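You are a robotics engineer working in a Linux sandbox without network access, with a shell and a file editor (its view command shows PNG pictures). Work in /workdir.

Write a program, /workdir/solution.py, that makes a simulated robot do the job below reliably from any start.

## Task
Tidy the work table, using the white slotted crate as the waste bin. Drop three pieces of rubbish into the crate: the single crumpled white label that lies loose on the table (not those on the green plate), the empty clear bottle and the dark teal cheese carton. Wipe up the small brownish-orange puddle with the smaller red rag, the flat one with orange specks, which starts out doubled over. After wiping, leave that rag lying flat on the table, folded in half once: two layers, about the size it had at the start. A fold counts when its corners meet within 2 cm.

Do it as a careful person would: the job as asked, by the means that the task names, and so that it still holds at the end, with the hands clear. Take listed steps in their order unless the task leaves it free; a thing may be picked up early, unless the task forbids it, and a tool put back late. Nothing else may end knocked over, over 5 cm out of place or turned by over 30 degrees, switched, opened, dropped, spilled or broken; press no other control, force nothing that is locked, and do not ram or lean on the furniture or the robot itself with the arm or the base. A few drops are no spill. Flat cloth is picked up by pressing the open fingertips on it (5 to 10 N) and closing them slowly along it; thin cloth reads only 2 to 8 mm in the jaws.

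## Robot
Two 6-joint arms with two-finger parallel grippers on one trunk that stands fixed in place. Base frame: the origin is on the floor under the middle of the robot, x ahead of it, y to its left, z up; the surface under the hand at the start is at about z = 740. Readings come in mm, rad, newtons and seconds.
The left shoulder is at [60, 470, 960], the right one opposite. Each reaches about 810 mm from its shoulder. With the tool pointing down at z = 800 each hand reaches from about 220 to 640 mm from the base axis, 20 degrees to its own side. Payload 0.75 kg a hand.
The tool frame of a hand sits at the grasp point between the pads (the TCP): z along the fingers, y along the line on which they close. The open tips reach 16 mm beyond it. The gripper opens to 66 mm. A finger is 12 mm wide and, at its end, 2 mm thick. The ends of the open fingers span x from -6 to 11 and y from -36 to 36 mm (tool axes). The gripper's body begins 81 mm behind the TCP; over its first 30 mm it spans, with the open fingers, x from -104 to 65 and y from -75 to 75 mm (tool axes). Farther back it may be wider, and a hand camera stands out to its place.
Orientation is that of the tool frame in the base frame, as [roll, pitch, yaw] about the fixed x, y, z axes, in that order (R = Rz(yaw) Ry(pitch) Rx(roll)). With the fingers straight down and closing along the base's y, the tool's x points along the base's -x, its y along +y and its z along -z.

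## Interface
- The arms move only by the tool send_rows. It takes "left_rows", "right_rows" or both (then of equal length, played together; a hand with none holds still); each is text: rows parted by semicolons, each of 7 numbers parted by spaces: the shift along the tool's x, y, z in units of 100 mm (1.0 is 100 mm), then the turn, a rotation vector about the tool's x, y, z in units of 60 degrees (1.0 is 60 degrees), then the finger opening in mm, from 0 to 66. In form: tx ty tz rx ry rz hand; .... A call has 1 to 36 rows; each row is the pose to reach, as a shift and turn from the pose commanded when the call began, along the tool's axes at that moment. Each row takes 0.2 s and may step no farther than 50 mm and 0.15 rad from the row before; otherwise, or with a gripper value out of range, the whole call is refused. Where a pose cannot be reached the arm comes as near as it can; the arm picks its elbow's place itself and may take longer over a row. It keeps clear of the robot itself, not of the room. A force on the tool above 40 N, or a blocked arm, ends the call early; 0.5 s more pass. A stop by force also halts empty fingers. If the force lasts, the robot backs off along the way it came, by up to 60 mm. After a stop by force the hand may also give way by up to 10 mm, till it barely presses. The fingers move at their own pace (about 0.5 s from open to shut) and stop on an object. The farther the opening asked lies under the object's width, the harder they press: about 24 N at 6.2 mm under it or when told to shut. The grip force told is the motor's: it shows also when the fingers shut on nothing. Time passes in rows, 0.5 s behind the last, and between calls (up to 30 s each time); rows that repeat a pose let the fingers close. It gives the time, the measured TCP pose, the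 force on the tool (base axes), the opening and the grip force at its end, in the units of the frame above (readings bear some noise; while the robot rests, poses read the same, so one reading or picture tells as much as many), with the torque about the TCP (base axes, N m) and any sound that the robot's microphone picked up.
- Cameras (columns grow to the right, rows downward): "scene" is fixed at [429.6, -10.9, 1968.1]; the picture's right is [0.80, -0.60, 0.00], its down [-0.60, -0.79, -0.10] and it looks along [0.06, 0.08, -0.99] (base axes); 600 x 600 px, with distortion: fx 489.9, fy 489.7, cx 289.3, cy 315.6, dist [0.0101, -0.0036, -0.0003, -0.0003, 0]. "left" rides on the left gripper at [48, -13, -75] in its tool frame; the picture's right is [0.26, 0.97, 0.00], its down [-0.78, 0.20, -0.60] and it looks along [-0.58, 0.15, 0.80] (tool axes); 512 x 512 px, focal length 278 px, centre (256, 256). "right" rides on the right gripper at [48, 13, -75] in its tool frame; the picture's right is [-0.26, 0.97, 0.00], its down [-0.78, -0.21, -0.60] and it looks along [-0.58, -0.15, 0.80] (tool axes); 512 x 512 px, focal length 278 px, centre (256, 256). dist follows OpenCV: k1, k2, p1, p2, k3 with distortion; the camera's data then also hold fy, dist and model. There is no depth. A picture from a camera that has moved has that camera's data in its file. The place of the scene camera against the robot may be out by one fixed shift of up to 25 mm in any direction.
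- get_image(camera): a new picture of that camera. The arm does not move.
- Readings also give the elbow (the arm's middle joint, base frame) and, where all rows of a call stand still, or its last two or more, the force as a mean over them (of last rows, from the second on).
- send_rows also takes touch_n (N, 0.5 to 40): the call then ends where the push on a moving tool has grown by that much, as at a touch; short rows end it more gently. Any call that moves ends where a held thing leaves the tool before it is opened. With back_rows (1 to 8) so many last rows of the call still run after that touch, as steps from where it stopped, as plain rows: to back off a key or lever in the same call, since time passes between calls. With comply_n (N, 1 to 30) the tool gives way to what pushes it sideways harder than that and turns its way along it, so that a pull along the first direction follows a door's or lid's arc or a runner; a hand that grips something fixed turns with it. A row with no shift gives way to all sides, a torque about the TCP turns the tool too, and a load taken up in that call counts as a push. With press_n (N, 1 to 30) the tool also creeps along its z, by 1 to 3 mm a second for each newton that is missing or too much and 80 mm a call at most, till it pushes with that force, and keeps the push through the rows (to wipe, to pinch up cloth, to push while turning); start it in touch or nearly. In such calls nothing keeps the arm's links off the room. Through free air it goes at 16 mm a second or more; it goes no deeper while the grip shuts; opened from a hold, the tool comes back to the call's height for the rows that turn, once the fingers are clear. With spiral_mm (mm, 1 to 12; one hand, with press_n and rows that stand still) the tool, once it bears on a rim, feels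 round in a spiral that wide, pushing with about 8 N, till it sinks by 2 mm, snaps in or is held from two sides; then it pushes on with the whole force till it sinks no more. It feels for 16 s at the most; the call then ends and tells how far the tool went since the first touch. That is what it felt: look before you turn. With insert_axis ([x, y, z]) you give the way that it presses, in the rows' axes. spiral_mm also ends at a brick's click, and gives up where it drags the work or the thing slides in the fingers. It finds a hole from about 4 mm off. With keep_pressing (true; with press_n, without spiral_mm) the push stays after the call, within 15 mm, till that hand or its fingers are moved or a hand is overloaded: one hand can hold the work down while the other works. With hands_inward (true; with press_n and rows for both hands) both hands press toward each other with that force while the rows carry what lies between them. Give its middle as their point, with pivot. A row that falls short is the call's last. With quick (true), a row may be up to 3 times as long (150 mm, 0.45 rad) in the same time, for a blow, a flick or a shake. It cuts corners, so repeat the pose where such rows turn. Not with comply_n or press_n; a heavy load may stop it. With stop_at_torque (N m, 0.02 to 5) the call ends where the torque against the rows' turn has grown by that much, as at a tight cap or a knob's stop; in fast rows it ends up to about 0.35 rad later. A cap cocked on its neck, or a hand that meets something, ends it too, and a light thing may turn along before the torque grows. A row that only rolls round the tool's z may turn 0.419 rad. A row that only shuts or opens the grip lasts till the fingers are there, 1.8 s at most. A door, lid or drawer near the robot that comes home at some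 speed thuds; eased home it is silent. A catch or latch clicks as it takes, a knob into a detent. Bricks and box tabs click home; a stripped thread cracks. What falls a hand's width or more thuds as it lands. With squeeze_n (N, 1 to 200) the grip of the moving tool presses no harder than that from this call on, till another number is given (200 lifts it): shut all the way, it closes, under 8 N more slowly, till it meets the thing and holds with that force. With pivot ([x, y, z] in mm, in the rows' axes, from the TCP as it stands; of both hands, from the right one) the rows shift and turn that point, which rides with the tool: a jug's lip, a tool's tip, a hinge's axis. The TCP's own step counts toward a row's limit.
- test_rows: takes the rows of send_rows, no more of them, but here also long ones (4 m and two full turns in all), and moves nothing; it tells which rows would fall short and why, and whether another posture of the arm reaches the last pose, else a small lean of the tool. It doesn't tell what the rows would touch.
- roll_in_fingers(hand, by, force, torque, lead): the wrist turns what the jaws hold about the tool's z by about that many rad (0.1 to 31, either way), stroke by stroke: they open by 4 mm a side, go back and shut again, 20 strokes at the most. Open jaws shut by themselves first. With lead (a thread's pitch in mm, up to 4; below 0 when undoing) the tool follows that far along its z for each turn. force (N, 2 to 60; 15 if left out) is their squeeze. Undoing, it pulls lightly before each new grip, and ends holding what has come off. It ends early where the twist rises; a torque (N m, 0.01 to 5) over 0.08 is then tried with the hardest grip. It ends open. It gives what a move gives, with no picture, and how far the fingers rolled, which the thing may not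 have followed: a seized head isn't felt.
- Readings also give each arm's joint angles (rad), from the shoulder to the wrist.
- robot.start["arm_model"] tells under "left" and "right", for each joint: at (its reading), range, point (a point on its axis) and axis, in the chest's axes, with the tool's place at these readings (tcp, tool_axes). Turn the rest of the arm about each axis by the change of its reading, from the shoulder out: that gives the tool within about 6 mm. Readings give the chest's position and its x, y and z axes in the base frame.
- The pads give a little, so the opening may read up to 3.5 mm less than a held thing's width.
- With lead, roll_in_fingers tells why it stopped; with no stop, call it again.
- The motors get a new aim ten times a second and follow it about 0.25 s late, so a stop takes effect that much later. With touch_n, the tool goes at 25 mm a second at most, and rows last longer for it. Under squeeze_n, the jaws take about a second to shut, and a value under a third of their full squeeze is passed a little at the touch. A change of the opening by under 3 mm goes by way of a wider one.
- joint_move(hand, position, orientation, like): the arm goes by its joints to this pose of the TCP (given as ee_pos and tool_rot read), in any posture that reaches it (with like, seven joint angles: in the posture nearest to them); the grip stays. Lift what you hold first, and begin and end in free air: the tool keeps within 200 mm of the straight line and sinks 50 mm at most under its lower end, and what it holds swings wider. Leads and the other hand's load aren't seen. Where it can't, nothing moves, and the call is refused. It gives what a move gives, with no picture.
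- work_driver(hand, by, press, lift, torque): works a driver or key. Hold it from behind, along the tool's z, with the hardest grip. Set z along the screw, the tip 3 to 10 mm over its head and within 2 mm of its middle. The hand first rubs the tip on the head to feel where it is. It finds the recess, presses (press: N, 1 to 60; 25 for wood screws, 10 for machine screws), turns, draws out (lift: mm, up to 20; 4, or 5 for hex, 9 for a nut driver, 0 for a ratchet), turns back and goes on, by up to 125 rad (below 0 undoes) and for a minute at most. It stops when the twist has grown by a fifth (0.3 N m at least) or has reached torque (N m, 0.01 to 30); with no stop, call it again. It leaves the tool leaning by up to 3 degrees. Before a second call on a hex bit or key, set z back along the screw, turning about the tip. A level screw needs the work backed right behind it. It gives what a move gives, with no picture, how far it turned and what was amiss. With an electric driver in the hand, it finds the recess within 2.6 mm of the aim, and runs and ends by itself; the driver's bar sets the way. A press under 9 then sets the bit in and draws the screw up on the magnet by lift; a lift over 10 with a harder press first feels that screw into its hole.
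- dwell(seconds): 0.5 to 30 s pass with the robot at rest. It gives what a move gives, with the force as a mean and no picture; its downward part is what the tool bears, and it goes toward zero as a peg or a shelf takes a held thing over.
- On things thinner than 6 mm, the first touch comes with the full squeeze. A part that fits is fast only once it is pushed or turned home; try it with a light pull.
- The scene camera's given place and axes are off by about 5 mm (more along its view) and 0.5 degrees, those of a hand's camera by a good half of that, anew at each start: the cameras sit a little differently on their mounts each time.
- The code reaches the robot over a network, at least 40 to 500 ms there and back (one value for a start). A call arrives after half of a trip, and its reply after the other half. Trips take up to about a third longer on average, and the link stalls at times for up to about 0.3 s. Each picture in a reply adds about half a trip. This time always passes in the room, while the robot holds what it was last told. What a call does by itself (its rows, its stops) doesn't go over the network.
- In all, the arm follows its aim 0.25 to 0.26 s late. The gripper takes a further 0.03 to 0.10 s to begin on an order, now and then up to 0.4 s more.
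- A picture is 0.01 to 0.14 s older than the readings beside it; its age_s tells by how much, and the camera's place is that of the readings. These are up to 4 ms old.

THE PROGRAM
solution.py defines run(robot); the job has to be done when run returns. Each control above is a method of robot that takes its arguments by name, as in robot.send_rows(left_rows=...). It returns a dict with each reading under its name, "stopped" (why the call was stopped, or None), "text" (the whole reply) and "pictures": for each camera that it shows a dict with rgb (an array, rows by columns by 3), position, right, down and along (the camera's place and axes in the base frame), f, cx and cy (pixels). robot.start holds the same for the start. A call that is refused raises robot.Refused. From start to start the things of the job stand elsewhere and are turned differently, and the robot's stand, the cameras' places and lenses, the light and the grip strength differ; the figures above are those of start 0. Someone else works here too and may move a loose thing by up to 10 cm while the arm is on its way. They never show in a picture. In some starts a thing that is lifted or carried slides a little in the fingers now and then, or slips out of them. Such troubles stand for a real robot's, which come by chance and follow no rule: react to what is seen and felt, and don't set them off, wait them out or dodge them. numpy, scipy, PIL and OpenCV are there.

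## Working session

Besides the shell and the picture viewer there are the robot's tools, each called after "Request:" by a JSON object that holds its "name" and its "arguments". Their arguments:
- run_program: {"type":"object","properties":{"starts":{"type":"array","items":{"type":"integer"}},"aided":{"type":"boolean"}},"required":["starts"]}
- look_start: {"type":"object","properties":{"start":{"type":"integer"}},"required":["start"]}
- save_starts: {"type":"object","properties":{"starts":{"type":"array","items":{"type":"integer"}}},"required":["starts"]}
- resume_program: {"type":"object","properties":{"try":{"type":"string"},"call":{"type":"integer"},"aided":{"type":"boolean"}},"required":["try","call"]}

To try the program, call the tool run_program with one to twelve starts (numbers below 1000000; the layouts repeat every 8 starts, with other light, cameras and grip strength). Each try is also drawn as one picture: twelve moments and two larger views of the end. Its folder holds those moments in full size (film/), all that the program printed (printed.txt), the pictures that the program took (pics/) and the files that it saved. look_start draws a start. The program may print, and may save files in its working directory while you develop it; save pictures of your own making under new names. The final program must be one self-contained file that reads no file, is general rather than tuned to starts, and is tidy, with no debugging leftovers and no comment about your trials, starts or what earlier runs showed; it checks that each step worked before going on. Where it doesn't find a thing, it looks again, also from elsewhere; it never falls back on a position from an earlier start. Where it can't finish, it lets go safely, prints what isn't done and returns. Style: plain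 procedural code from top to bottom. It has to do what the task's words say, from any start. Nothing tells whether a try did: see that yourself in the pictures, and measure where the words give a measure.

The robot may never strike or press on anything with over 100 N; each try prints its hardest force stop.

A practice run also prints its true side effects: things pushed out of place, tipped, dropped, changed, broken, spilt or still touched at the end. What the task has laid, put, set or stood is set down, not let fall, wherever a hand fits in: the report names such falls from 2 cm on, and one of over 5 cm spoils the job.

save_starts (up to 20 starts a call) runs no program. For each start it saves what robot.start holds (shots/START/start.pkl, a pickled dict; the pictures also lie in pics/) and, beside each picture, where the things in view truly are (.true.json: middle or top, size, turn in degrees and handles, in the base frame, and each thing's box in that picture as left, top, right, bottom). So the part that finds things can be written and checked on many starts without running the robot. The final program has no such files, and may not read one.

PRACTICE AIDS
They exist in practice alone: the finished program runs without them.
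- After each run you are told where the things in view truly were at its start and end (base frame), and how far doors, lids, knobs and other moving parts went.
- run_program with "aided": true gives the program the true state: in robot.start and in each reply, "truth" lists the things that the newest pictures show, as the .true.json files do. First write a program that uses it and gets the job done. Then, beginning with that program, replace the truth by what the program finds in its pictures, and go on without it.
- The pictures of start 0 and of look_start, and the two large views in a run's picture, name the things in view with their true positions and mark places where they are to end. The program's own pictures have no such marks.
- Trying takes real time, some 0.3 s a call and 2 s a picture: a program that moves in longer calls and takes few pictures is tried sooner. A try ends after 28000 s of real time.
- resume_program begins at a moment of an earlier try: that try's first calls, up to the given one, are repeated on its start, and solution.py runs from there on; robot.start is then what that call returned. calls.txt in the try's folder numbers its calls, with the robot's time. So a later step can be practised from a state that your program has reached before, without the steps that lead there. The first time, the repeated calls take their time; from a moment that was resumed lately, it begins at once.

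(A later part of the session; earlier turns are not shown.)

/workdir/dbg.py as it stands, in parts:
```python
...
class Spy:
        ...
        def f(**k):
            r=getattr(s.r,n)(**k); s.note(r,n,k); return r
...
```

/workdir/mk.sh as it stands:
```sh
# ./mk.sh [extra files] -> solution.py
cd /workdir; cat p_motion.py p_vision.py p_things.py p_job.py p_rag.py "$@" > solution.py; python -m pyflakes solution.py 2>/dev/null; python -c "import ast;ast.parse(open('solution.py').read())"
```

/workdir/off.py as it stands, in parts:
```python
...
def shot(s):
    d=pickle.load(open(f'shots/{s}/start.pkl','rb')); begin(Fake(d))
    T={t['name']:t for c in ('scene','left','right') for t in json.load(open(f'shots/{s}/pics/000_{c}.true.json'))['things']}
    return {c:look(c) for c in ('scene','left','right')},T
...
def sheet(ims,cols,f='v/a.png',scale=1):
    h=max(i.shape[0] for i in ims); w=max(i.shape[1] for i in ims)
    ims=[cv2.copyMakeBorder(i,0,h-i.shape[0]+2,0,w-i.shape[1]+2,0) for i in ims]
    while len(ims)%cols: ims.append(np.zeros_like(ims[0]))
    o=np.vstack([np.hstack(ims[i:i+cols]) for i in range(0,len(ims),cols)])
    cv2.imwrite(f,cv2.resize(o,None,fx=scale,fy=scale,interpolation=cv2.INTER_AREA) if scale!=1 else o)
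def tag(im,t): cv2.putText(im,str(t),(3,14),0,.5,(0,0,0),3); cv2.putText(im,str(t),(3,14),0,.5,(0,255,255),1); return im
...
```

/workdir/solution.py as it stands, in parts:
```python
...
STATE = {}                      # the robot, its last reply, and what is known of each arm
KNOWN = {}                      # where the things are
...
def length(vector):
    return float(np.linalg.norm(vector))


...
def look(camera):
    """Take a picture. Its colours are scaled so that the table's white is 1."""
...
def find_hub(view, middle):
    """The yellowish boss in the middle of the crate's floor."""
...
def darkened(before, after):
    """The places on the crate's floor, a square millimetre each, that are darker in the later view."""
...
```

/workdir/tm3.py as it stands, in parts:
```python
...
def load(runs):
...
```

Request:
{"name": "resume_program", "arguments": {"try": "060_start300", "call": 194, "aided": true}}

```text
start 300: the program ran to its end; ended at 372 s after 14 calls; force stops 0; side effects: spoilt label on the floor; picture: runs/064_start300/film.png
truly, at the start (base frame, mm): crumpled label middle [360.0, 350.0, 742.0], its own corners [[342.0, 370.0, 740.0], [338.0, 333.0, 742.0], [378.0, 330.0, 742.0], [382.0, 366.0, 740.0]], 100% lying open; slotted crate middle [716.0, 371.0, 812.0], turned -90.0 degrees; empty bottle middle [411.0, 251.0, 817.0], turned 167.0 degrees; cheese carton middle [320.0, 250.0, 757.0], turned -90.0 degrees; small rag middle [380.0, 130.0, 742.0], its own corners [[278.0, 126.0, 740.0], [300.0, 130.0, 743.0], [465.0, 86.0, 744.0], [446.0, 58.0, 740.0]], 69% lying open; white work table top [588.0, 66.0, 740.0], turned -90.0 degrees; bottle cap middle [411.0, 251.0, 888.0], turned 167.0 degrees; glue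 cap middle [461.0, -121.0, 753.0], turned -57.0 degrees; paper label middle [526.0, -25.0, 750.0], its own corners [[505.0, -42.0, 756.0], [510.0, -3.0, 756.0], [548.0, -7.0, 746.0], [543.0, -47.0, 745.0]], 100% lying open; paper label middle [540.0, -2.0, 751.0], its own corners [[516.0, 9.0, 761.0], [552.0, 24.0, 752.0], [566.0, -13.0, 746.0], [528.0, -27.0, 749.0]], 100% lying open; paper label middle [542.0, 8.0, 751.0], its own corners [[557.0, -15.0, 745.0], [565.0, 24.0, 748.0], [528.0, 30.0, 762.0], [518.0, -7.0, 753.0]], 100% lying open; paper label middle [537.0, -56.0, 748.0], its own corners [[516.0, -38.0, 753.0], [520.0, -78.0, 753.0], [559.0, -74.0, 746.0], [554.0, -34.0, 743.0]], 100% lying open; paper label middle [545.0, -69.0, 748.0], its own corners [[521.0, -54.0, 751.0], [531.0, -93.0, 753.0], [569.0, -83.0, 746.0], [559.0, -44.0, 745.0]], 100% lying open; paper label middle [554.0, -43.0, 745.0], its own corners [[566.0, -69.0, 744.0], [529.0, -55.0, 750.0], [543.0, -18.0, 746.0], [580.0, -32.0, 743.0]], 100% lying open; paper label middle [553.0, -82.0, 749.0], its own corners [[565.0, -57.0, 746.0], [528.0, -69.0, 752.0], [542.0, -106.0, 757.0], [578.0, -95.0, 746.0]], 100% lying open; paper label middle [556.0, -87.0, 748.0], its own corners [[583.0, -94.0, 744.0], [562.0, -60.0, 743.0], [529.0, -81.0, 751.0], [551.0, -115.0, 753.0]], 100% lying open
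truly, at the end (base frame, mm): crumpled label middle [-1306.0, -360.0, 10.0], its own corners [[-1327.0, -370.0, 1.0], [-1295.0, -360.0, 0.0], [-1301.0, -370.0, 22.0], [-1307.0, -340.0, 7.0]], 59% lying open; slotted crate middle [714.0, 364.0, 812.0], turned -90.0 degrees; empty bottle middle [594.0, 339.0, 822.0], turned -175.0 degrees; cheese carton middle [748.0, 320.0, 762.0], turned -26.0 degrees; small rag middle [332.0, -65.0, 744.0], its own corners [[233.0, -58.0, 740.0], [248.0, -55.0, 742.0], [408.0, -120.0, 744.0], [392.0, -139.0, 740.0]], 62% lying open; white work table top [588.0, 66.0, 740.0], turned -90.0 degrees; glue cap middle [461.0, -121.0, 753.0], turned -57.0 degrees; paper label middle [526.0, -25.0, 750.0], its own corners [[505.0, -42.0, 756.0], [510.0, -3.0, 756.0], [548.0, -7.0, 746.0], [543.0, -47.0, 745.0]], 100% lying open; paper label middle [537.0, -56.0, 748.0], its own corners [[516.0, -38.0, 753.0], [520.0, -78.0, 753.0], [559.0, -74.0, 746.0], [554.0, -34.0, 743.0]], 100% lying open; paper label middle [545.0, -69.0, 748.0], its own corners [[521.0, -54.0, 751.0], [531.0, -93.0, 753.0], [569.0, -83.0, 746.0], [559.0, -44.0, 745.0]], 100% lying open; paper label middle [540.0, -2.0, 751.0], its own corners [[516.0, 9.0, 761.0], [552.0, 24.0, 752.0], [566.0, -13.0, 746.0], [528.0, -27.0, 749.0]], 100% lying open; paper label middle [553.0, -82.0, 749.0], its own corners [[565.0, -57.0, 746.0], [528.0, -69.0, 752.0], [542.0, -106.0, 757.0], [578.0, -95.0, 746.0]], 100% lying open; paper label middle [542.0, 8.0, 751.0], its own corners [[557.0, -15.0, 745.0], [565.0, 24.0, 748.0], [528.0, 30.0, 762.0], [518.0, -7.0, 753.0]], 100% lying open; paper label middle [556.0, -87.0, 748.0], its own corners [[583.0, -94.0, 744.0], [562.0,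 -60.0, 743.0], [529.0, -81.0, 751.0], [551.0, -115.0, 753.0]], 100% lying open; paper label middle [554.0, -43.0, 745.0], its own corners [[566.0, -69.0, 744.0], [529.0, -55.0, 750.0], [543.0, -18.0, 746.0], [580.0, -32.0, 743.0]], 100% lying open; paper label middle [570.0, -71.0, 745.0], its own corners [[575.0, -99.0, 747.0], [598.0, -66.0, 743.0], [565.0, -43.0, 744.0], [543.0, -76.0, 749.0]], 100% lying open
shut [316.8 -53.2 759.6] 0.9 33.6 TRUE [ 21.  -9.  14. -30.] = [25. 34.] top 754 open 0.67
[-3.103, 0.004, 3.115]
lifted [314.4 -55.9 764.3] 0.9 33.2 TRUE [ 19. -10.  14. -30.] = [26. 34.] top 760 open 0.67
pull [309.6 -60.1 763.7] 0.9 33.3 TRUE [ 16.  -7.  11. -27.] = [21. 30.] top 767 open 0.62
pull [306.7 -62.1 764.2] 0.9 33.1 TRUE [ 14.  -6.   9. -26.] = [20. 28.] top 766 open 0.59
pull [305.3 -63.8 765.3] 0.9 32.8 TRUE [ 12.  -4.   8. -25.] = [19. 27.] top 766 open 0.58
open [304.6 -63.9 765.6] 22.0 0.0 TRUE [ 14.  -7.  10. -23.] = [15. 25.] top 766 open 0.62
up [300.8 -69.2 807.7] 22.0 0.0 TRUE [ 14.  -7.  10. -23.] = [15. 25.] top 766 open 0.62
TRUE [ 14.  -7.  10. -23.] = [15. 25.] top 766 open 0.62 calls 15 cpu 1
```

View /workdir/v/a.png

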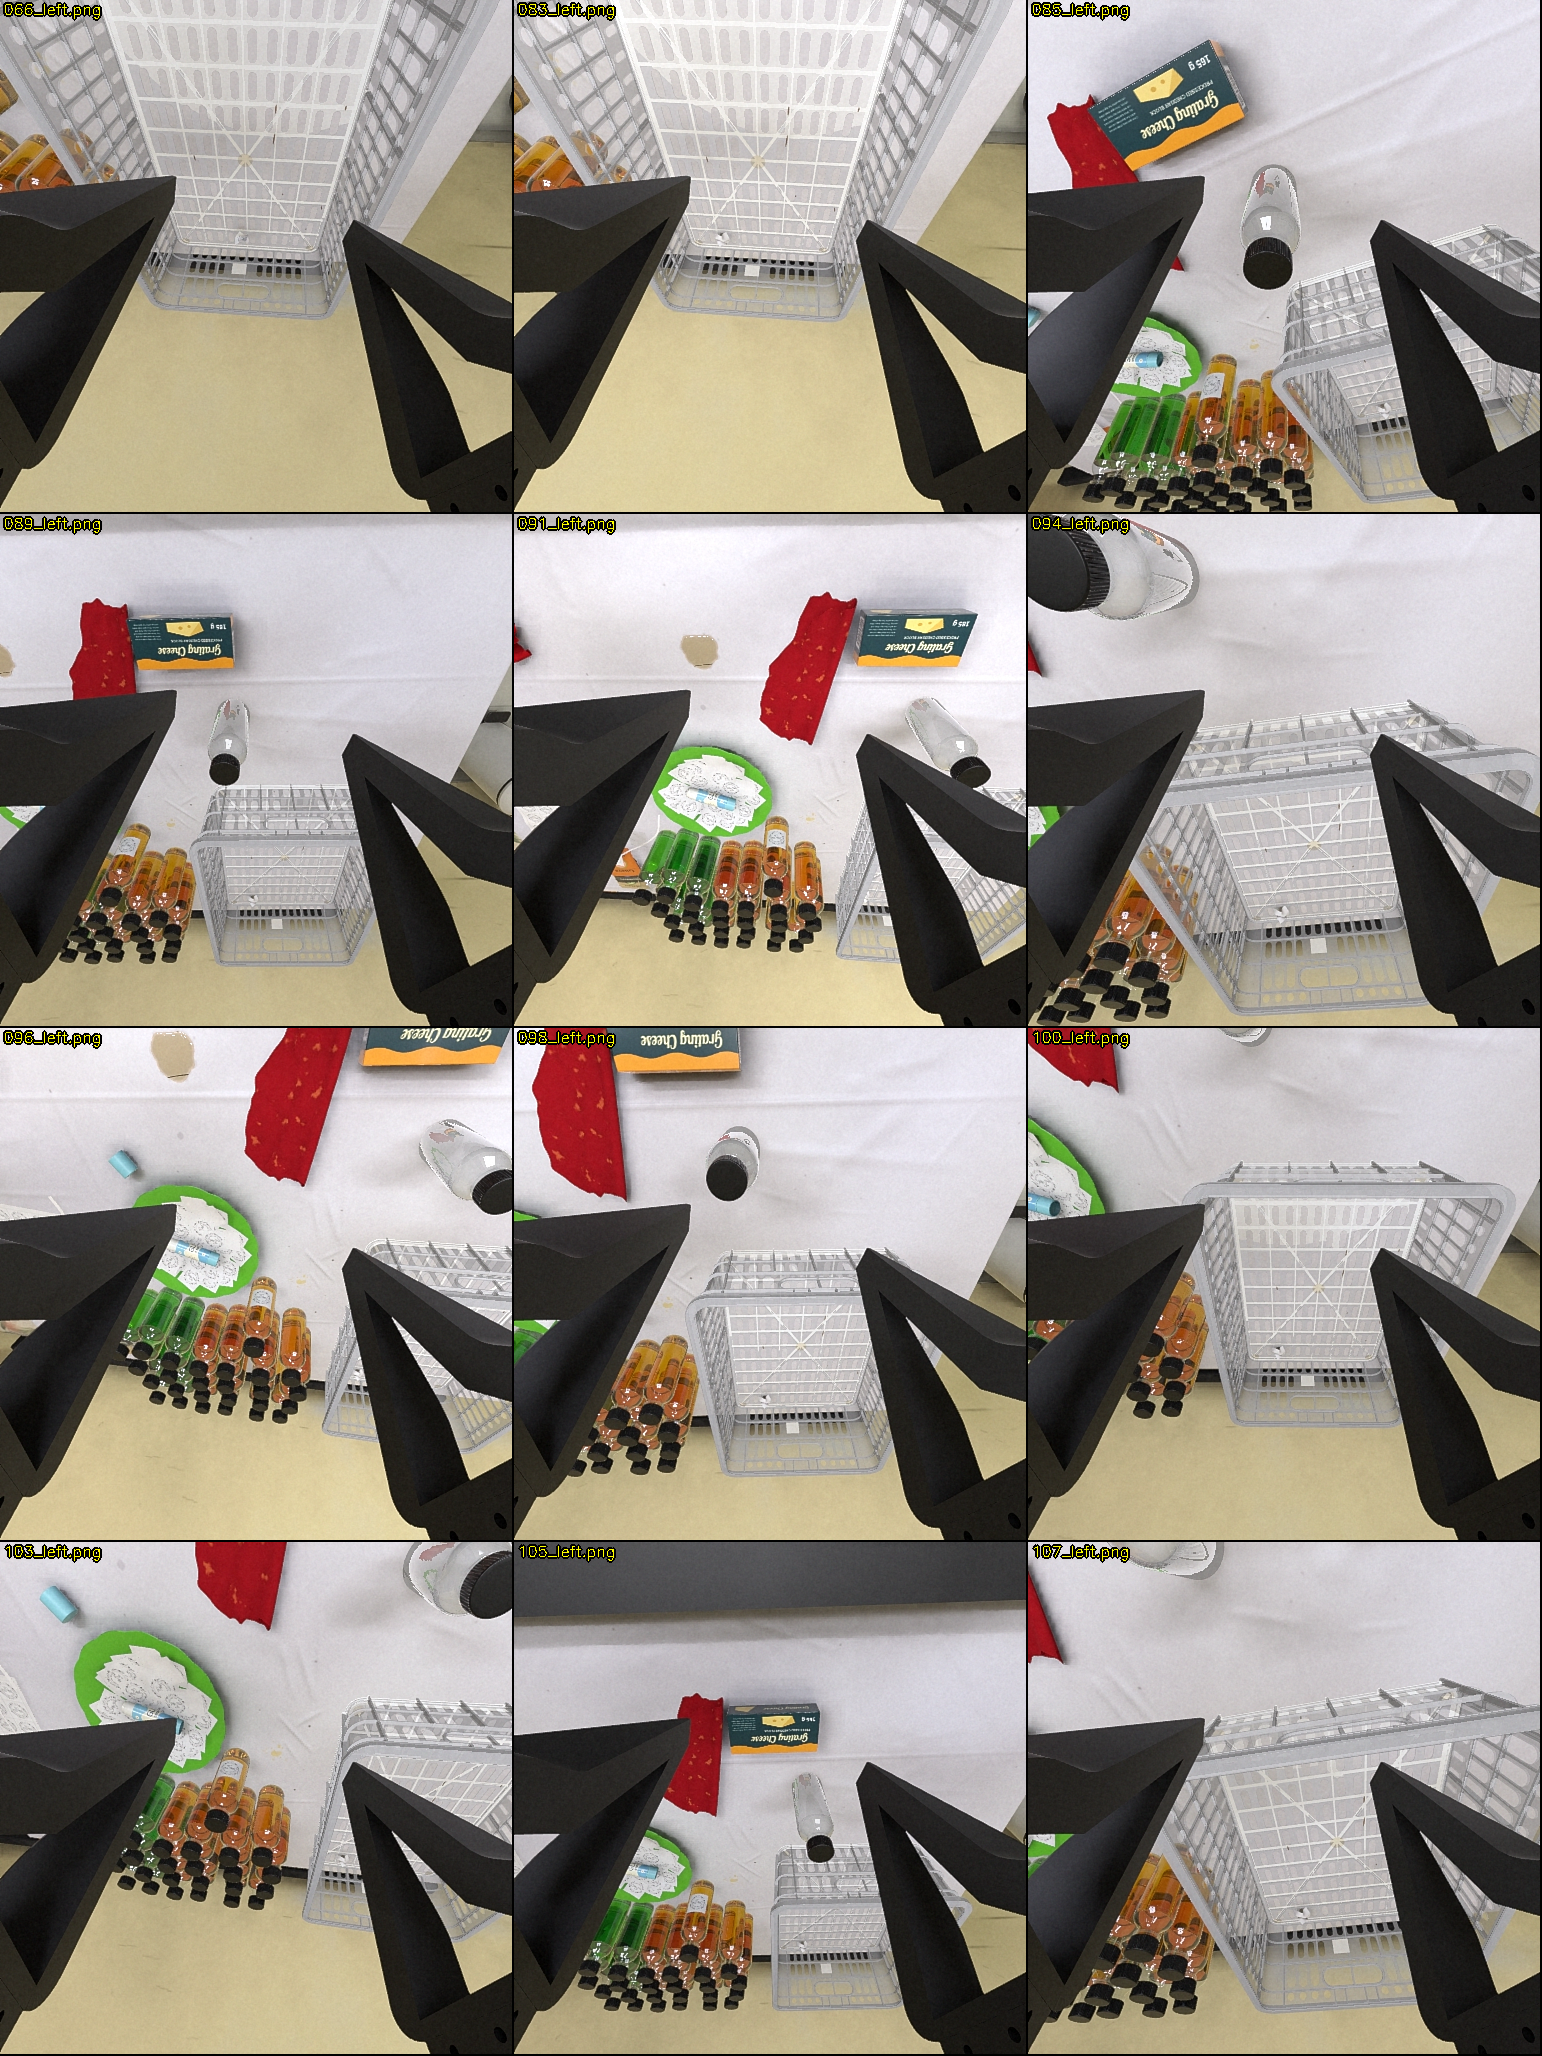

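```bash
cd /workdir && python - <<'E'
import cv2,glob
from off import sheet,tag
F=sorted(glob.glob('runs/064_start300/pics/*_right.png'))[-7:]
sheet([tag(cv2.convertScaleAbs(cv2.imread(f),alpha=1.4),f[-14:]) for f in [F[0],F[1],F[2],F[4],F[5],F[6]]],3)
E
grep -h -E "shut\(right|pull_upper" runs/056*/note.txt | cut -c1-110 | head -8
```

```text
49 t69 shut(right 3) -> None at [ 310.7 -156.2  759.3] w 2.0 g 0.0
54 t76 pull_upper_layer(right) -> 0 TRUE [ 18.  -8.  13. -28.] = [19. 31.] top 750 open 0.67
67 t100 shut(right 3) -> None at [ 311.  -156.   759.1] w 1.4 g 19.0
75 t109 pull_upper_layer(right) -> 1 TRUE [ 8. -7.  1. -0.] = [11.  4.] top 758 open 0.6
56 t82 shut(right 3) -> None at [311.5 -56.  759.9] w 0.9 g 33.5
65 t93 pull_upper_layer(right) -> 1 TRUE [10. -5.  2. -2.] = [11.  5.] top 757 open 0.6
47 t73 shut(right 3) -> None at [ 318.2 -213.   758.1] w 1.0 g 33.0
56 t84 pull_upper_layer(right) -> 1 TRUE [11. -8.  1. -2.] = [13.  5.] top 757 open 0.61
```

View /workdir/v/a.png

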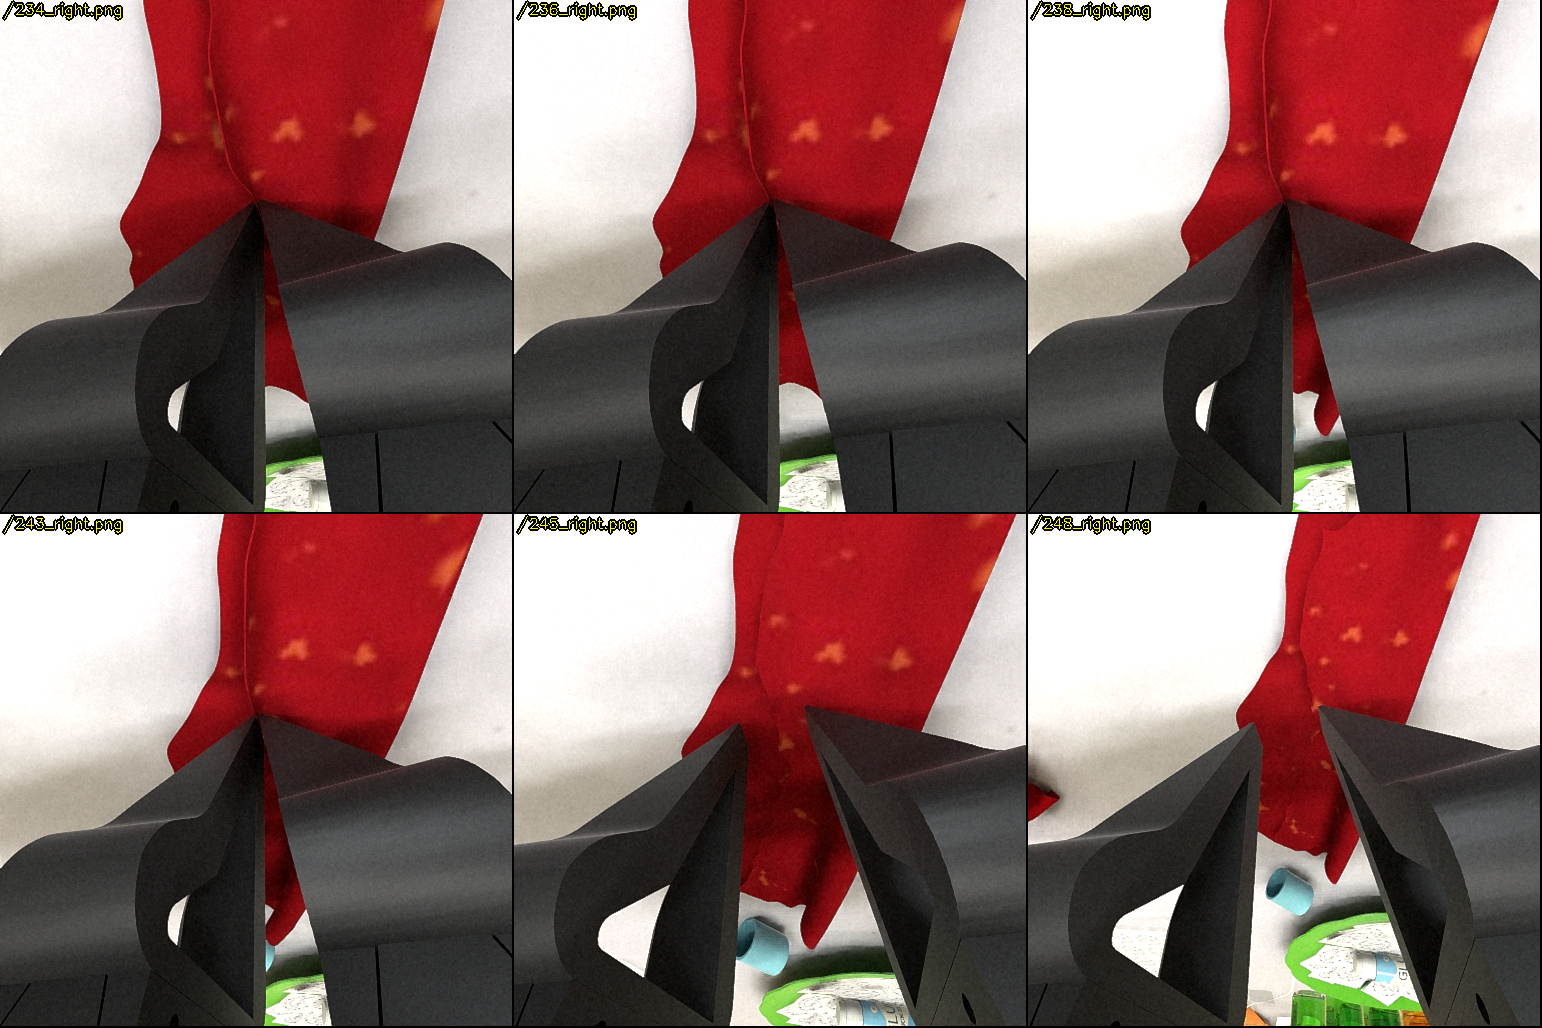

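```bash
cd /workdir && cat > t42.py <<'E'
from off import *
import multiprocessing as mp
CR={4:(716,372,0),5:(708,359,29),6:(762,375,29),7:(760,337,-60),0:(785,331,84),1:(785,295,-1),2:(751,270,1),3:(751,328,-9)}
def one(s):
    shot(s%8); run=f'runs/060_start{s}'; V=[]; white=None
    c=np.array(CR[s%8],float)
    for f in sorted(glob.glob(run+'/pics/*_left.png'))[1:]:
        j=json.load(open(f[:-3]+'json')); rgb=cv2.imread(f)[...,::-1]
        if white is None: STATE['white'].pop('left',None)
        STATE['robot'].now={'pictures':{'left':dict(j,rgb=rgb)}}; v=look('left'); white=1
        sight=v['axes'][2]; p=v['position']
        if abs(p[2]-1106)<14 and length(p[:2]-c[:2])<260 and p[0]>500 and (not V or length(p-V[0][1]['position'])<15): V.append((f[-12:-9],v))
    hub=find_hub(V[0][1],c[:2]); KNOWN['crate']={'middle':c[:2] if hub is None else hub,'angle':c[2]}
    out=[]
    for (a,x),(b,y) in zip(V,V[1:]):
        d=darkened(x,y); out.append('%s>%s %d %s'%(a,b,len(d),np.median(d,axis=0).round() if len(d) else ''))
    return s,out
if __name__=='__main__':
    for r in mp.Pool(2).map(one,range(300,308)): print(r)
E
timeout 60 python t42.py; ./mk.sh; awk 'length>120{print FILENAME": "FNR}' solution.py
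```

```text
(300, [])
(301, [])
(302, [])
(303, [])
(304, ['018>108 1258 [732. 250.]'])
(305, ['018>066 750 [865. 188.]', '066>083 148 [948. 217.]', '083>142 598 [622. 285.]', '142>166 5672 [752. 337.]'])
(306, ['018>103 3237 [664. 346.]', '103>130 6392 [804. 373.]'])
(307, ['018>069 692 [755. 340.]', '069>098 3916 [717. 233.]', '098>124 4465 [809. 214.]'])
```

```bash
cd /workdir && cp solution.py final_v3.py && for f in p_*.py; do cp $f old8_$f; done
```

```text
(no output)
```

Request:
{"name": "run_program", "arguments": {"starts": [308,309,310,311,312,313]}}

```text
start 308: the program ran to its end; ended at 739 s after 466 calls; force stops 0; side effects: none; picture: runs/065_start308/film.png
truly, at the start (base frame, mm): crumpled label middle [360.0, 350.0, 742.0], its own corners [[342.0, 370.0, 740.0], [338.0, 334.0, 742.0], [378.0, 330.0, 742.0], [382.0, 366.0, 740.0]], 100% lying open; slotted crate middle [716.0, 372.0, 812.0], turned -90.0 degrees; empty bottle middle [411.0, 251.0, 817.0], turned 167.0 degrees; cheese carton middle [320.0, 250.0, 757.0], turned -90.0 degrees; small rag middle [380.0, 130.0, 742.0], its own corners [[278.0, 126.0, 740.0], [300.0, 130.0, 743.0], [465.0, 86.0, 744.0], [446.0, 58.0, 740.0]], 69% lying open; white work table top [588.0, 67.0, 740.0], turned -90.0 degrees; large rag middle [320.0, -370.0, 751.0], its own corners [[279.0, -273.0, 740.0], [336.0, -466.0, 740.0], [389.0, -445.0, 740.0], [337.0, -270.0, 740.0]], 43% lying open; bottle cap middle [411.0, 251.0, 888.0], turned 167.0 degrees; paper strip middle [551.0, -281.0, 740.0], its own corners [[562.0, -274.0, 741.0], [522.0, -284.0, 740.0], [524.0, -290.0, 740.0], [578.0, -281.0, 741.0]], 100% lying open; label sheet middle [701.0, -394.0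, 741.0], its own corners [[560.0, -267.0, 740.0], [530.0, -475.0, 740.0], [840.0, -520.0, 746.0], [870.0, -313.0, 751.0]], 100% lying open; paper strip middle [706.0, -343.0, 741.0], its own corners [[593.0, -338.0, 741.0], [593.0, -341.0, 741.0], [815.0, -360.0, 744.0], [767.0, -340.0, 741.0]], 100% lying open
truly, at the end (base frame, mm): crumpled label middle [695.0, 322.0, 752.0], its own corners [[715.0, 319.0, 766.0], [694.0, 336.0, 745.0], [675.0, 320.0, 758.0], [705.0, 308.0, 745.0]], 45% lying open; slotted crate middle [714.0, 363.0, 812.0], turned -90.0 degrees; empty bottle middle [598.0, 432.0, 822.0], turned -165.0 degrees; cheese carton middle [748.0, 451.0, 762.0], turned -7.0 degrees; small rag middle [336.0, -73.0, 743.0], its own corners [[238.0, -73.0, 741.0], [257.0, -61.0, 750.0], [408.0, -137.0, 743.0], [404.0, -139.0, 740.0]], 63% lying open; white work table top [588.0, 67.0, 740.0], turned -90.0 degrees; large rag middle [320.0, -370.0, 751.0], its own corners [[279.0, -273.0, 740.0], [336.0, -466.0, 740.0], [389.0, -445.0, 740.0], [337.0, -270.0, 740.0]], 43% lying open; bottle cap middle [598.0, 432.0, 893.0], turned -165.0 degrees

start 309: the program ran to its end; ended at 375 s after 208 calls; force stops 0; side effects: none; picture: runs/065_start309/film.png
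truly, at the start (base frame, mm): crumpled label middle [360.0, 200.0, 742.0], its own corners [[342.0, 220.0, 740.0], [338.0, 183.0, 742.0], [378.0, 180.0, 742.0], [382.0, 216.0, 740.0]], 100% lying open; slotted crate middle [708.0, 359.0, 812.0], turned -61.0 degrees; empty bottle middle [521.0, 8.0, 817.0], turned 78.0 degrees; cheese carton middle [320.0, 100.0, 757.0], turned -90.0 degrees; small rag middle [380.0, -20.0, 742.0], its own corners [[278.0, -24.0, 740.0], [300.0, -20.0, 743.0], [465.0, -64.0, 744.0], [446.0, -92.0, 740.0]], 69% lying open; white work table top [587.0, -84.0, 740.0], turned -90.0 degrees; bottle cap middle [521.0, 8.0, 888.0], turned 78.0 degrees; glue cap middle [461.0, -271.0, 753.0], turned -57.0 degrees; paper label middle [526.0, -175.0, 750.0], its own corners [[505.0, -192.0, 756.0], [510.0, -153.0, 756.0], [548.0, -157.0, 746.0], [543.0, -197.0, 745.0]], 100% lying open; paper label middle [542.0, -142.0, 751.0], its own corners [[557.0, -165.0, 745.0], [565.0, -126.0, 748.0], [528.0, -120.0, 762.0], [518.0, -157.0, 753.0]], 100% lying open; paper label middle [540.0, -152.0, 751.0], its own corners [[516.0, -141.0, 761.0], [552.0, -126.0, 752.0], [566.0, -163.0, 746.0], [528.0, -177.0, 749.0]], 100% lying open; paper label middle [537.0, -206.0, 748.0], its own corners [[516.0, -188.0, 753.0], [520.0, -228.0, 753.0], [559.0, -224.0, 746.0], [554.0, -184.0, 743.0]], 100% lying open; paper label middle [545.0, -219.0, 748.0], its own corners [[521.0, -204.0, 751.0], [531.0, -243.0, 753.0], [569.0, -233.0, 746.0], [559.0, -194.0, 745.0]], 100% lying open; paper label middle [554.0, -193.0, 745.0], its own corners [[566.0, -219.0, 744.0], [529.0, -205.0, 750.0], [543.0, -168.0, 746.0], [580.0, -182.0, 743.0]], 100% lying open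; paper label middle [565.0, -163.0, 745.0], its own corners [[575.0, -189.0, 744.0], [591.0, -152.0, 744.0], [554.0, -137.0, 749.0], [539.0, -174.0, 748.0]], 100% lying open; paper label middle [581.0, -115.0, 750.0], its own corners [[608.0, -107.0, 750.0], [573.0, -89.0, 759.0], [554.0, -123.0, 751.0], [589.0, -141.0, 743.0]], 100% lying open
truly, at the end (base frame, mm): crumpled label middle [718.0, 379.0, 750.0], its own corners [[729.0, 365.0, 754.0], [737.0, 384.0, 748.0], [710.0, 393.0, 755.0], [701.0, 366.0, 748.0]], 56% lying open; slotted crate middle [709.0, 366.0, 812.0], turned -61.0 degrees; empty bottle middle [683.0, 264.0, 769.0], turned 82.0 degrees; cheese carton middle [791.0, 458.0, 762.0], turned 12.0 degrees; small rag middle [330.0, -219.0, 743.0], its own corners [[233.0, -211.0, 740.0], [245.0, -206.0, 742.0], [393.0, -289.0, 744.0], [394.0, -289.0, 740.0]], 61% lying open; white work table top [587.0, -84.0, 740.0], turned -90.0 degrees; large rag middle [320.0, -520.0, 751.0], its own corners [[279.0, -423.0, 740.0], [336.0, -616.0, 740.0], [389.0, -596.0, 740.0], [337.0, -421.0, 740.0]], 43% lying open; paper strip middle [551.0, -431.0, 740.0], its own corners [[562.0, -424.0, 741.0], [522.0, -434.0, 740.0], [524.0, -441.0, 740.0], [578.0, -431.0, 741.0]], 100% lying open; glue cap middle [461.0, -271.0, 753.0], turned -57.0 degrees

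start 310: the program ran to its end; ended at 274 s after 169 calls; force stops 0; side effects: none; picture: runs/065_start310/film.png
truly, at the start (base frame, mm): crumpled label middle [360.0, 250.0, 742.0], its own corners [[342.0, 270.0, 740.0], [338.0, 233.0, 742.0], [378.0, 230.0, 742.0], [382.0, 266.0, 740.0]], 100% lying open; slotted crate middle [762.0, 375.0, 812.0], turned 119.0 degrees; empty bottle middle [436.0, 212.0, 817.0], turned 24.0 degrees; cheese carton middle [320.0, 150.0, 757.0], turned -90.0 degrees; small rag middle [380.0, 30.0, 742.0], its own corners [[278.0, 26.0, 740.0], [300.0, 30.0, 743.0], [465.0, -14.0, 744.0], [446.0, -42.0, 740.0]], 69% lying open; white work table top [587.0, -34.0, 740.0], turned -90.0 degrees; bottle cap middle [436.0, 212.0, 888.0], turned 24.0 degrees; glue cap middle [461.0, -221.0, 753.0], turned -57.0 degrees; paper label middle [526.0, -125.0, 750.0], its own corners [[505.0, -142.0, 756.0], [510.0, -103.0, 756.0], [548.0, -107.0, 746.0], [543.0, -147.0, 745.0]], 100% lying open; paper label middle [542.0, -92.0, 751.0], its own corners [[557.0, -115.0, 745.0], [565.0, -76.0, 748.0], [528.0, -70.0, 762.0], [518.0, -107.0, 753.0]], 100% lying open; paper label middle [540.0, -102.0, 751.0], its own corners [[516.0, -91.0, 761.0], [552.0, -76.0, 752.0], [566.0, -113.0, 746.0], [528.0, -127.0, 749.0]], 100% lying open; paper label middle [537.0, -156.0, 748.0], its own corners [[516.0, -138.0, 753.0], [520.0, -178.0, 753.0], [559.0, -174.0, 746.0], [554.0, -134.0, 743.0]], 100% lying open; paper label middle [545.0, -169.0, 748.0], its own corners [[521.0, -154.0, 751.0], [531.0, -193.0, 753.0], [569.0, -183.0, 746.0], [559.0, -144.0, 745.0]], 100% lying open; paper label middle [565.0, -113.0,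 745.0], its own corners [[575.0, -139.0, 744.0], [591.0, -102.0, 744.0], [554.0, -87.0, 749.0], [539.0, -124.0, 748.0]], 100% lying open; paper label middle [554.0, -143.0, 745.0], its own corners [[566.0, -169.0, 744.0], [529.0, -155.0, 750.0], [543.0, -118.0, 746.0], [580.0, -132.0, 743.0]], 100% lying open; paper label middle [581.0, -65.0, 750.0], its own corners [[608.0, -57.0, 750.0], [573.0, -39.0, 759.0], [554.0, -73.0, 751.0], [589.0, -91.0, 743.0]], 100% lying open
truly, at the end (base frame, mm): crumpled label middle [721.0, 305.0, 751.0], its own corners [[738.0, 309.0, 758.0], [717.0, 322.0, 748.0], [705.0, 300.0, 763.0], [731.0, 290.0, 745.0]], 51% lying open; slotted crate middle [762.0, 375.0, 812.0], turned 119.0 degrees; empty bottle middle [758.0, 466.0, 769.0], turned 97.0 degrees; cheese carton middle [763.0, 402.0, 774.0], turned -1.0 degrees; small rag middle [335.0, -176.0, 743.0], its own corners [[237.0, -167.0, 740.0], [249.0, -163.0, 742.0], [397.0, -246.0, 744.0], [400.0, -246.0, 740.0]], 60% lying open; white work table top [587.0, -34.0, 740.0], turned -90.0 degrees; large rag middle [320.0, -470.0, 751.0], its own corners [[279.0, -373.0, 740.0], [336.0, -566.0, 740.0], [389.0, -546.0, 740.0], [337.0, -371.0, 740.0]], 43% lying open; paper strip middle [551.0, -381.0, 740.0], its own corners [[562.0, -374.0, 741.0], [522.0, -384.0, 740.0], [524.0, -391.0, 740.0], [578.0, -381.0, 741.0]], 100% lying open; glue cap middle [461.0, -221.0, 753.0], turned -57.0 degrees

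start 311: the program ran to its end; ended at 289 s after 179 calls; force stops 0; side effects: none; picture: runs/065_start311/film.png
truly, at the start (base frame, mm): crumpled label middle [360.0, 200.0, 742.0], its own corners [[342.0, 220.0, 740.0], [338.0, 183.0, 742.0], [378.0, 180.0, 742.0], [382.0, 216.0, 740.0]], 100% lying open; slotted crate middle [760.0, 337.0, 812.0], turned -150.0 degrees; empty bottle middle [445.0, 132.0, 817.0], turned 116.0 degrees; cheese carton middle [320.0, 100.0, 757.0], turned -90.0 degrees; small rag middle [380.0, -20.0, 742.0], its own corners [[278.0, -24.0, 740.0], [300.0, -20.0, 743.0], [465.0, -64.0, 744.0], [446.0, -92.0, 740.0]], 69% lying open; white work table top [587.0, -84.0, 740.0], turned -90.0 degrees; bottle cap middle [445.0, 132.0, 888.0], turned 116.0 degrees; glue cap middle [461.0, -271.0, 753.0], turned -57.0 degrees; paper label middle [526.0, -175.0, 750.0], its own corners [[505.0, -192.0, 756.0], [510.0, -153.0, 756.0], [548.0, -157.0, 746.0], [543.0, -197.0, 745.0]], 100% lying open; paper label middle [542.0, -142.0, 751.0], its own corners [[557.0, -165.0, 745.0], [565.0, -126.0, 748.0], [528.0, -120.0, 762.0], [518.0, -157.0, 753.0]], 100% lying open; paper label middle [540.0, -152.0, 751.0], its own corners [[516.0, -141.0, 761.0], [552.0, -126.0, 752.0], [566.0, -163.0, 746.0], [528.0, -177.0, 749.0]], 100% lying open; paper label middle [537.0, -206.0, 748.0], its own corners [[516.0, -188.0, 753.0], [520.0, -228.0, 753.0], [559.0, -224.0, 746.0], [554.0, -184.0, 743.0]], 100% lying open; paper label middle [545.0, -219.0, 748.0], its own corners [[521.0, -204.0, 751.0], [531.0, -243.0, 753.0], [569.0, -233.0, 746.0], [559.0, -194.0, 745.0]], 100% lying open; paper label middle [565.0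, -163.0, 745.0], its own corners [[575.0, -189.0, 744.0], [591.0, -152.0, 744.0], [554.0, -137.0, 749.0], [539.0, -174.0, 748.0]], 100% lying open; paper label middle [554.0, -193.0, 745.0], its own corners [[566.0, -219.0, 744.0], [529.0, -205.0, 750.0], [543.0, -168.0, 746.0], [580.0, -182.0, 743.0]], 100% lying open; paper label middle [581.0, -115.0, 750.0], its own corners [[608.0, -107.0, 750.0], [573.0, -89.0, 759.0], [554.0, -123.0, 751.0], [589.0, -141.0, 743.0]], 100% lying open
truly, at the end (base frame, mm): crumpled label middle [769.0, 355.0, 749.0], its own corners [[793.0, 361.0, 746.0], [759.0, 371.0, 745.0], [753.0, 353.0, 761.0], [771.0, 334.0, 745.0]], 67% lying open; slotted crate middle [760.0, 337.0, 812.0], turned -150.0 degrees; empty bottle middle [772.0, 280.0, 769.0], turned -101.0 degrees; cheese carton middle [788.0, 433.0, 762.0], turned 0.0 degrees; small rag middle [331.0, -226.0, 743.0], its own corners [[232.0, -227.0, 740.0], [245.0, -227.0, 742.0], [405.0, -286.0, 744.0], [401.0, -290.0, 740.0]], 62% lying open; white work table top [587.0, -84.0, 740.0], turned -90.0 degrees; large rag middle [320.0, -520.0, 751.0], its own corners [[279.0, -423.0, 740.0], [336.0, -616.0, 740.0], [389.0, -596.0, 740.0], [337.0, -421.0, 740.0]], 43% lying open; paper strip middle [551.0, -431.0, 740.0], its own corners [[562.0, -424.0, 741.0], [522.0, -434.0, 740.0], [524.0, -441.0, 740.0], [578.0, -431.0, 741.0]], 100% lying open; glue cap middle [461.0, -271.0, 753.0], turned -57.0 degrees

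start 312: the program ran to its end; ended at 302 s after 184 calls; force stops 1, the hardest at 40 N; side effects: none; picture: runs/065_start312/film.png
truly, at the start (base frame, mm): crumpled label middle [360.0, 200.0, 742.0], its own corners [[342.0, 220.0, 740.0], [338.0, 183.0, 742.0], [378.0, 180.0, 742.0], [382.0, 216.0, 740.0]], 100% lying open; slotted crate middle [785.0, 331.0, 812.0], turned -6.0 degrees; empty bottle middle [432.0, 248.0, 817.0], turned -44.0 degrees; cheese carton middle [320.0, 100.0, 757.0], turned -90.0 degrees; small rag middle [380.0, -20.0, 742.0], its own corners [[278.0, -24.0, 740.0], [300.0, -20.0, 743.0], [465.0, -64.0, 744.0], [446.0, -92.0, 740.0]], 69% lying open; white work table top [587.0, -84.0, 740.0], turned -90.0 degrees; bottle cap middle [432.0, 248.0, 888.0], turned -44.0 degrees; paper label middle [542.0, -142.0, 751.0], its own corners [[557.0, -165.0, 745.0], [565.0, -126.0, 748.0], [528.0, -120.0, 762.0], [518.0, -157.0, 753.0]], 100% lying open; paper label middle [526.0, -175.0, 750.0], its own corners [[505.0, -192.0, 756.0], [510.0, -153.0, 756.0], [548.0, -157.0, 746.0], [543.0, -197.0, 745.0]], 100% lying open; paper label middle [540.0, -152.0, 751.0], its own corners [[516.0, -141.0, 761.0], [552.0, -126.0, 752.0], [566.0, -163.0, 746.0], [528.0, -177.0, 749.0]], 100% lying open; glue cap middle [461.0, -271.0, 753.0], turned -57.0 degrees; bottle cap middle [690.0, -64.0, 888.0], turned -94.0 degrees; paper label middle [581.0, -115.0, 750.0], its own corners [[608.0, -107.0, 750.0], [573.0, -89.0, 759.0], [554.0, -123.0, 751.0], [589.0, -141.0, 743.0]], 100% lying open; paper label middle [537.0, -206.0, 748.0], its own corners [[516.0, -188.0, 753.0], [520.0, -228.0, 753.0], [559.0, -224.0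, 746.0], [554.0, -184.0, 743.0]], 100% lying open; paper label middle [565.0, -163.0, 745.0], its own corners [[575.0, -189.0, 744.0], [591.0, -152.0, 744.0], [554.0, -137.0, 749.0], [539.0, -174.0, 748.0]], 100% lying open; paper label middle [585.0, -125.0, 749.0], its own corners [[605.0, -106.0, 751.0], [604.0, -145.0, 744.0], [564.0, -144.0, 746.0], [566.0, -105.0, 754.0]], 100% lying open
truly, at the end (base frame, mm): crumpled label middle [771.0, 433.0, 749.0], its own corners [[789.0, 428.0, 752.0], [776.0, 452.0, 749.0], [761.0, 441.0, 748.0], [761.0, 415.0, 757.0]], 57% lying open; slotted crate middle [786.0, 330.0, 812.0], turned -6.0 degrees; empty bottle middle [728.0, 297.0, 769.0], turned -95.0 degrees; cheese carton middle [746.0, 176.0, 762.0], turned -16.0 degrees; small rag middle [331.0, -220.0, 743.0], its own corners [[232.0, -213.0, 740.0], [245.0, -209.0, 742.0], [398.0, -285.0, 744.0], [396.0, -290.0, 740.0]], 61% lying open; white work table top [587.0, -84.0, 740.0], turned -90.0 degrees; large rag middle [320.0, -520.0, 751.0], its own corners [[279.0, -423.0, 740.0], [336.0, -616.0, 740.0], [389.0, -596.0, 740.0], [337.0, -421.0, 740.0]], 43% lying open; paper strip middle [551.0, -431.0, 740.0], its own corners [[562.0, -424.0, 741.0], [522.0, -434.0, 740.0], [524.0, -441.0, 740.0], [578.0, -431.0, 741.0]], 100% lying open; glue cap middle [461.0, -271.0, 753.0], turned -57.0 degrees

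start 313: the program ran to its end; ended at 325 s after 193 calls; force stops 0; side effects: none; picture: runs/065_start313/film.png
truly, at the start (base frame, mm): crumpled label middle [360.0, 250.0, 742.0], its own corners [[342.0, 270.0, 740.0], [338.0, 234.0, 742.0], [378.0, 230.0, 742.0], [382.0, 266.0, 740.0]], 100% lying open; slotted crate middle [785.0, 295.0, 812.0], turned -91.0 degrees; empty bottle middle [426.0, 203.0, 817.0], turned -29.0 degrees; cheese carton middle [320.0, 150.0, 757.0], turned -90.0 degrees; small rag middle [380.0, 30.0, 742.0], its own corners [[278.0, 26.0, 740.0], [300.0, 30.0, 743.0], [465.0, -14.0, 744.0], [446.0, -42.0, 740.0]], 69% lying open; white work table top [588.0, -33.0, 740.0], turned -90.0 degrees; bottle cap middle [426.0, 203.0, 888.0], turned -29.0 degrees; glue cap middle [461.0, -221.0, 753.0], turned -56.0 degrees; paper label middle [526.0, -125.0, 750.0], its own corners [[505.0, -142.0, 756.0], [510.0, -102.0, 756.0], [548.0, -107.0, 746.0], [543.0, -147.0, 745.0]], 100% lying open; paper label middle [540.0, -101.0, 751.0], its own corners [[516.0, -91.0, 761.0], [552.0, -76.0, 752.0], [566.0, -112.0, 746.0], [528.0, -127.0, 749.0]], 100% lying open; paper label middle [542.0, -91.0, 751.0], its own corners [[557.0, -115.0, 745.0], [565.0, -76.0, 748.0], [528.0, -69.0, 762.0], [518.0, -107.0, 753.0]], 100% lying open; paper label middle [537.0, -156.0, 748.0], its own corners [[516.0, -138.0, 753.0], [520.0, -178.0, 753.0], [559.0, -173.0, 746.0], [554.0, -134.0, 743.0]], 100% lying open; paper label middle [545.0, -168.0, 748.0], its own corners [[521.0, -154.0, 751.0], [531.0, -192.0, 753.0], [569.0, -183.0, 746.0], [559.0, -144.0, 745.0]], 100% lying open; paper label middle [554.0, -143.0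, 745.0], its own corners [[566.0, -169.0, 744.0], [529.0, -155.0, 750.0], [543.0, -117.0, 746.0], [580.0, -132.0, 743.0]], 100% lying open; paper label middle [565.0, -113.0, 745.0], its own corners [[575.0, -139.0, 744.0], [591.0, -102.0, 744.0], [554.0, -87.0, 749.0], [539.0, -124.0, 748.0]], 100% lying open; paper label middle [567.0, -119.0, 746.0], its own corners [[545.0, -137.0, 746.0], [585.0, -141.0, 744.0], [589.0, -101.0, 745.0], [549.0, -98.0, 749.0]], 100% lying open
truly, at the end (base frame, mm): crumpled label middle [751.0, 225.0, 751.0], its own corners [[765.0, 217.0, 755.0], [757.0, 241.0, 749.0], [736.0, 229.0, 764.0], [749.0, 207.0, 745.0]], 47% lying open; slotted crate middle [785.0, 295.0, 812.0], turned -91.0 degrees; empty bottle middle [678.0, 363.0, 822.0], turned -3.0 degrees; cheese carton middle [819.0, 322.0, 762.0], turned -20.0 degrees; small rag middle [332.0, -168.0, 743.0], its own corners [[236.0, -151.0, 740.0], [248.0, -150.0, 743.0], [387.0, -243.0, 744.0], [390.0, -242.0, 740.0]], 61% lying open; white work table top [588.0, -33.0, 740.0], turned -90.0 degrees; large rag middle [320.0, -470.0, 751.0], its own corners [[279.0, -373.0, 740.0], [336.0, -566.0, 740.0], [389.0, -545.0, 740.0], [337.0, -370.0, 740.0]], 43% lying open; paper strip middle [551.0, -381.0, 740.0], its own corners [[562.0, -374.0, 741.0], [522.0, -384.0, 740.0], [524.0, -390.0, 740.0], [578.0, -381.0, 741.0]], 100% lying open; bottle cap middle [678.0, 363.0, 893.0], turned -3.0 degrees; glue cap middle [461.0, -221.0, 753.0], turned -56.0 degrees
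```

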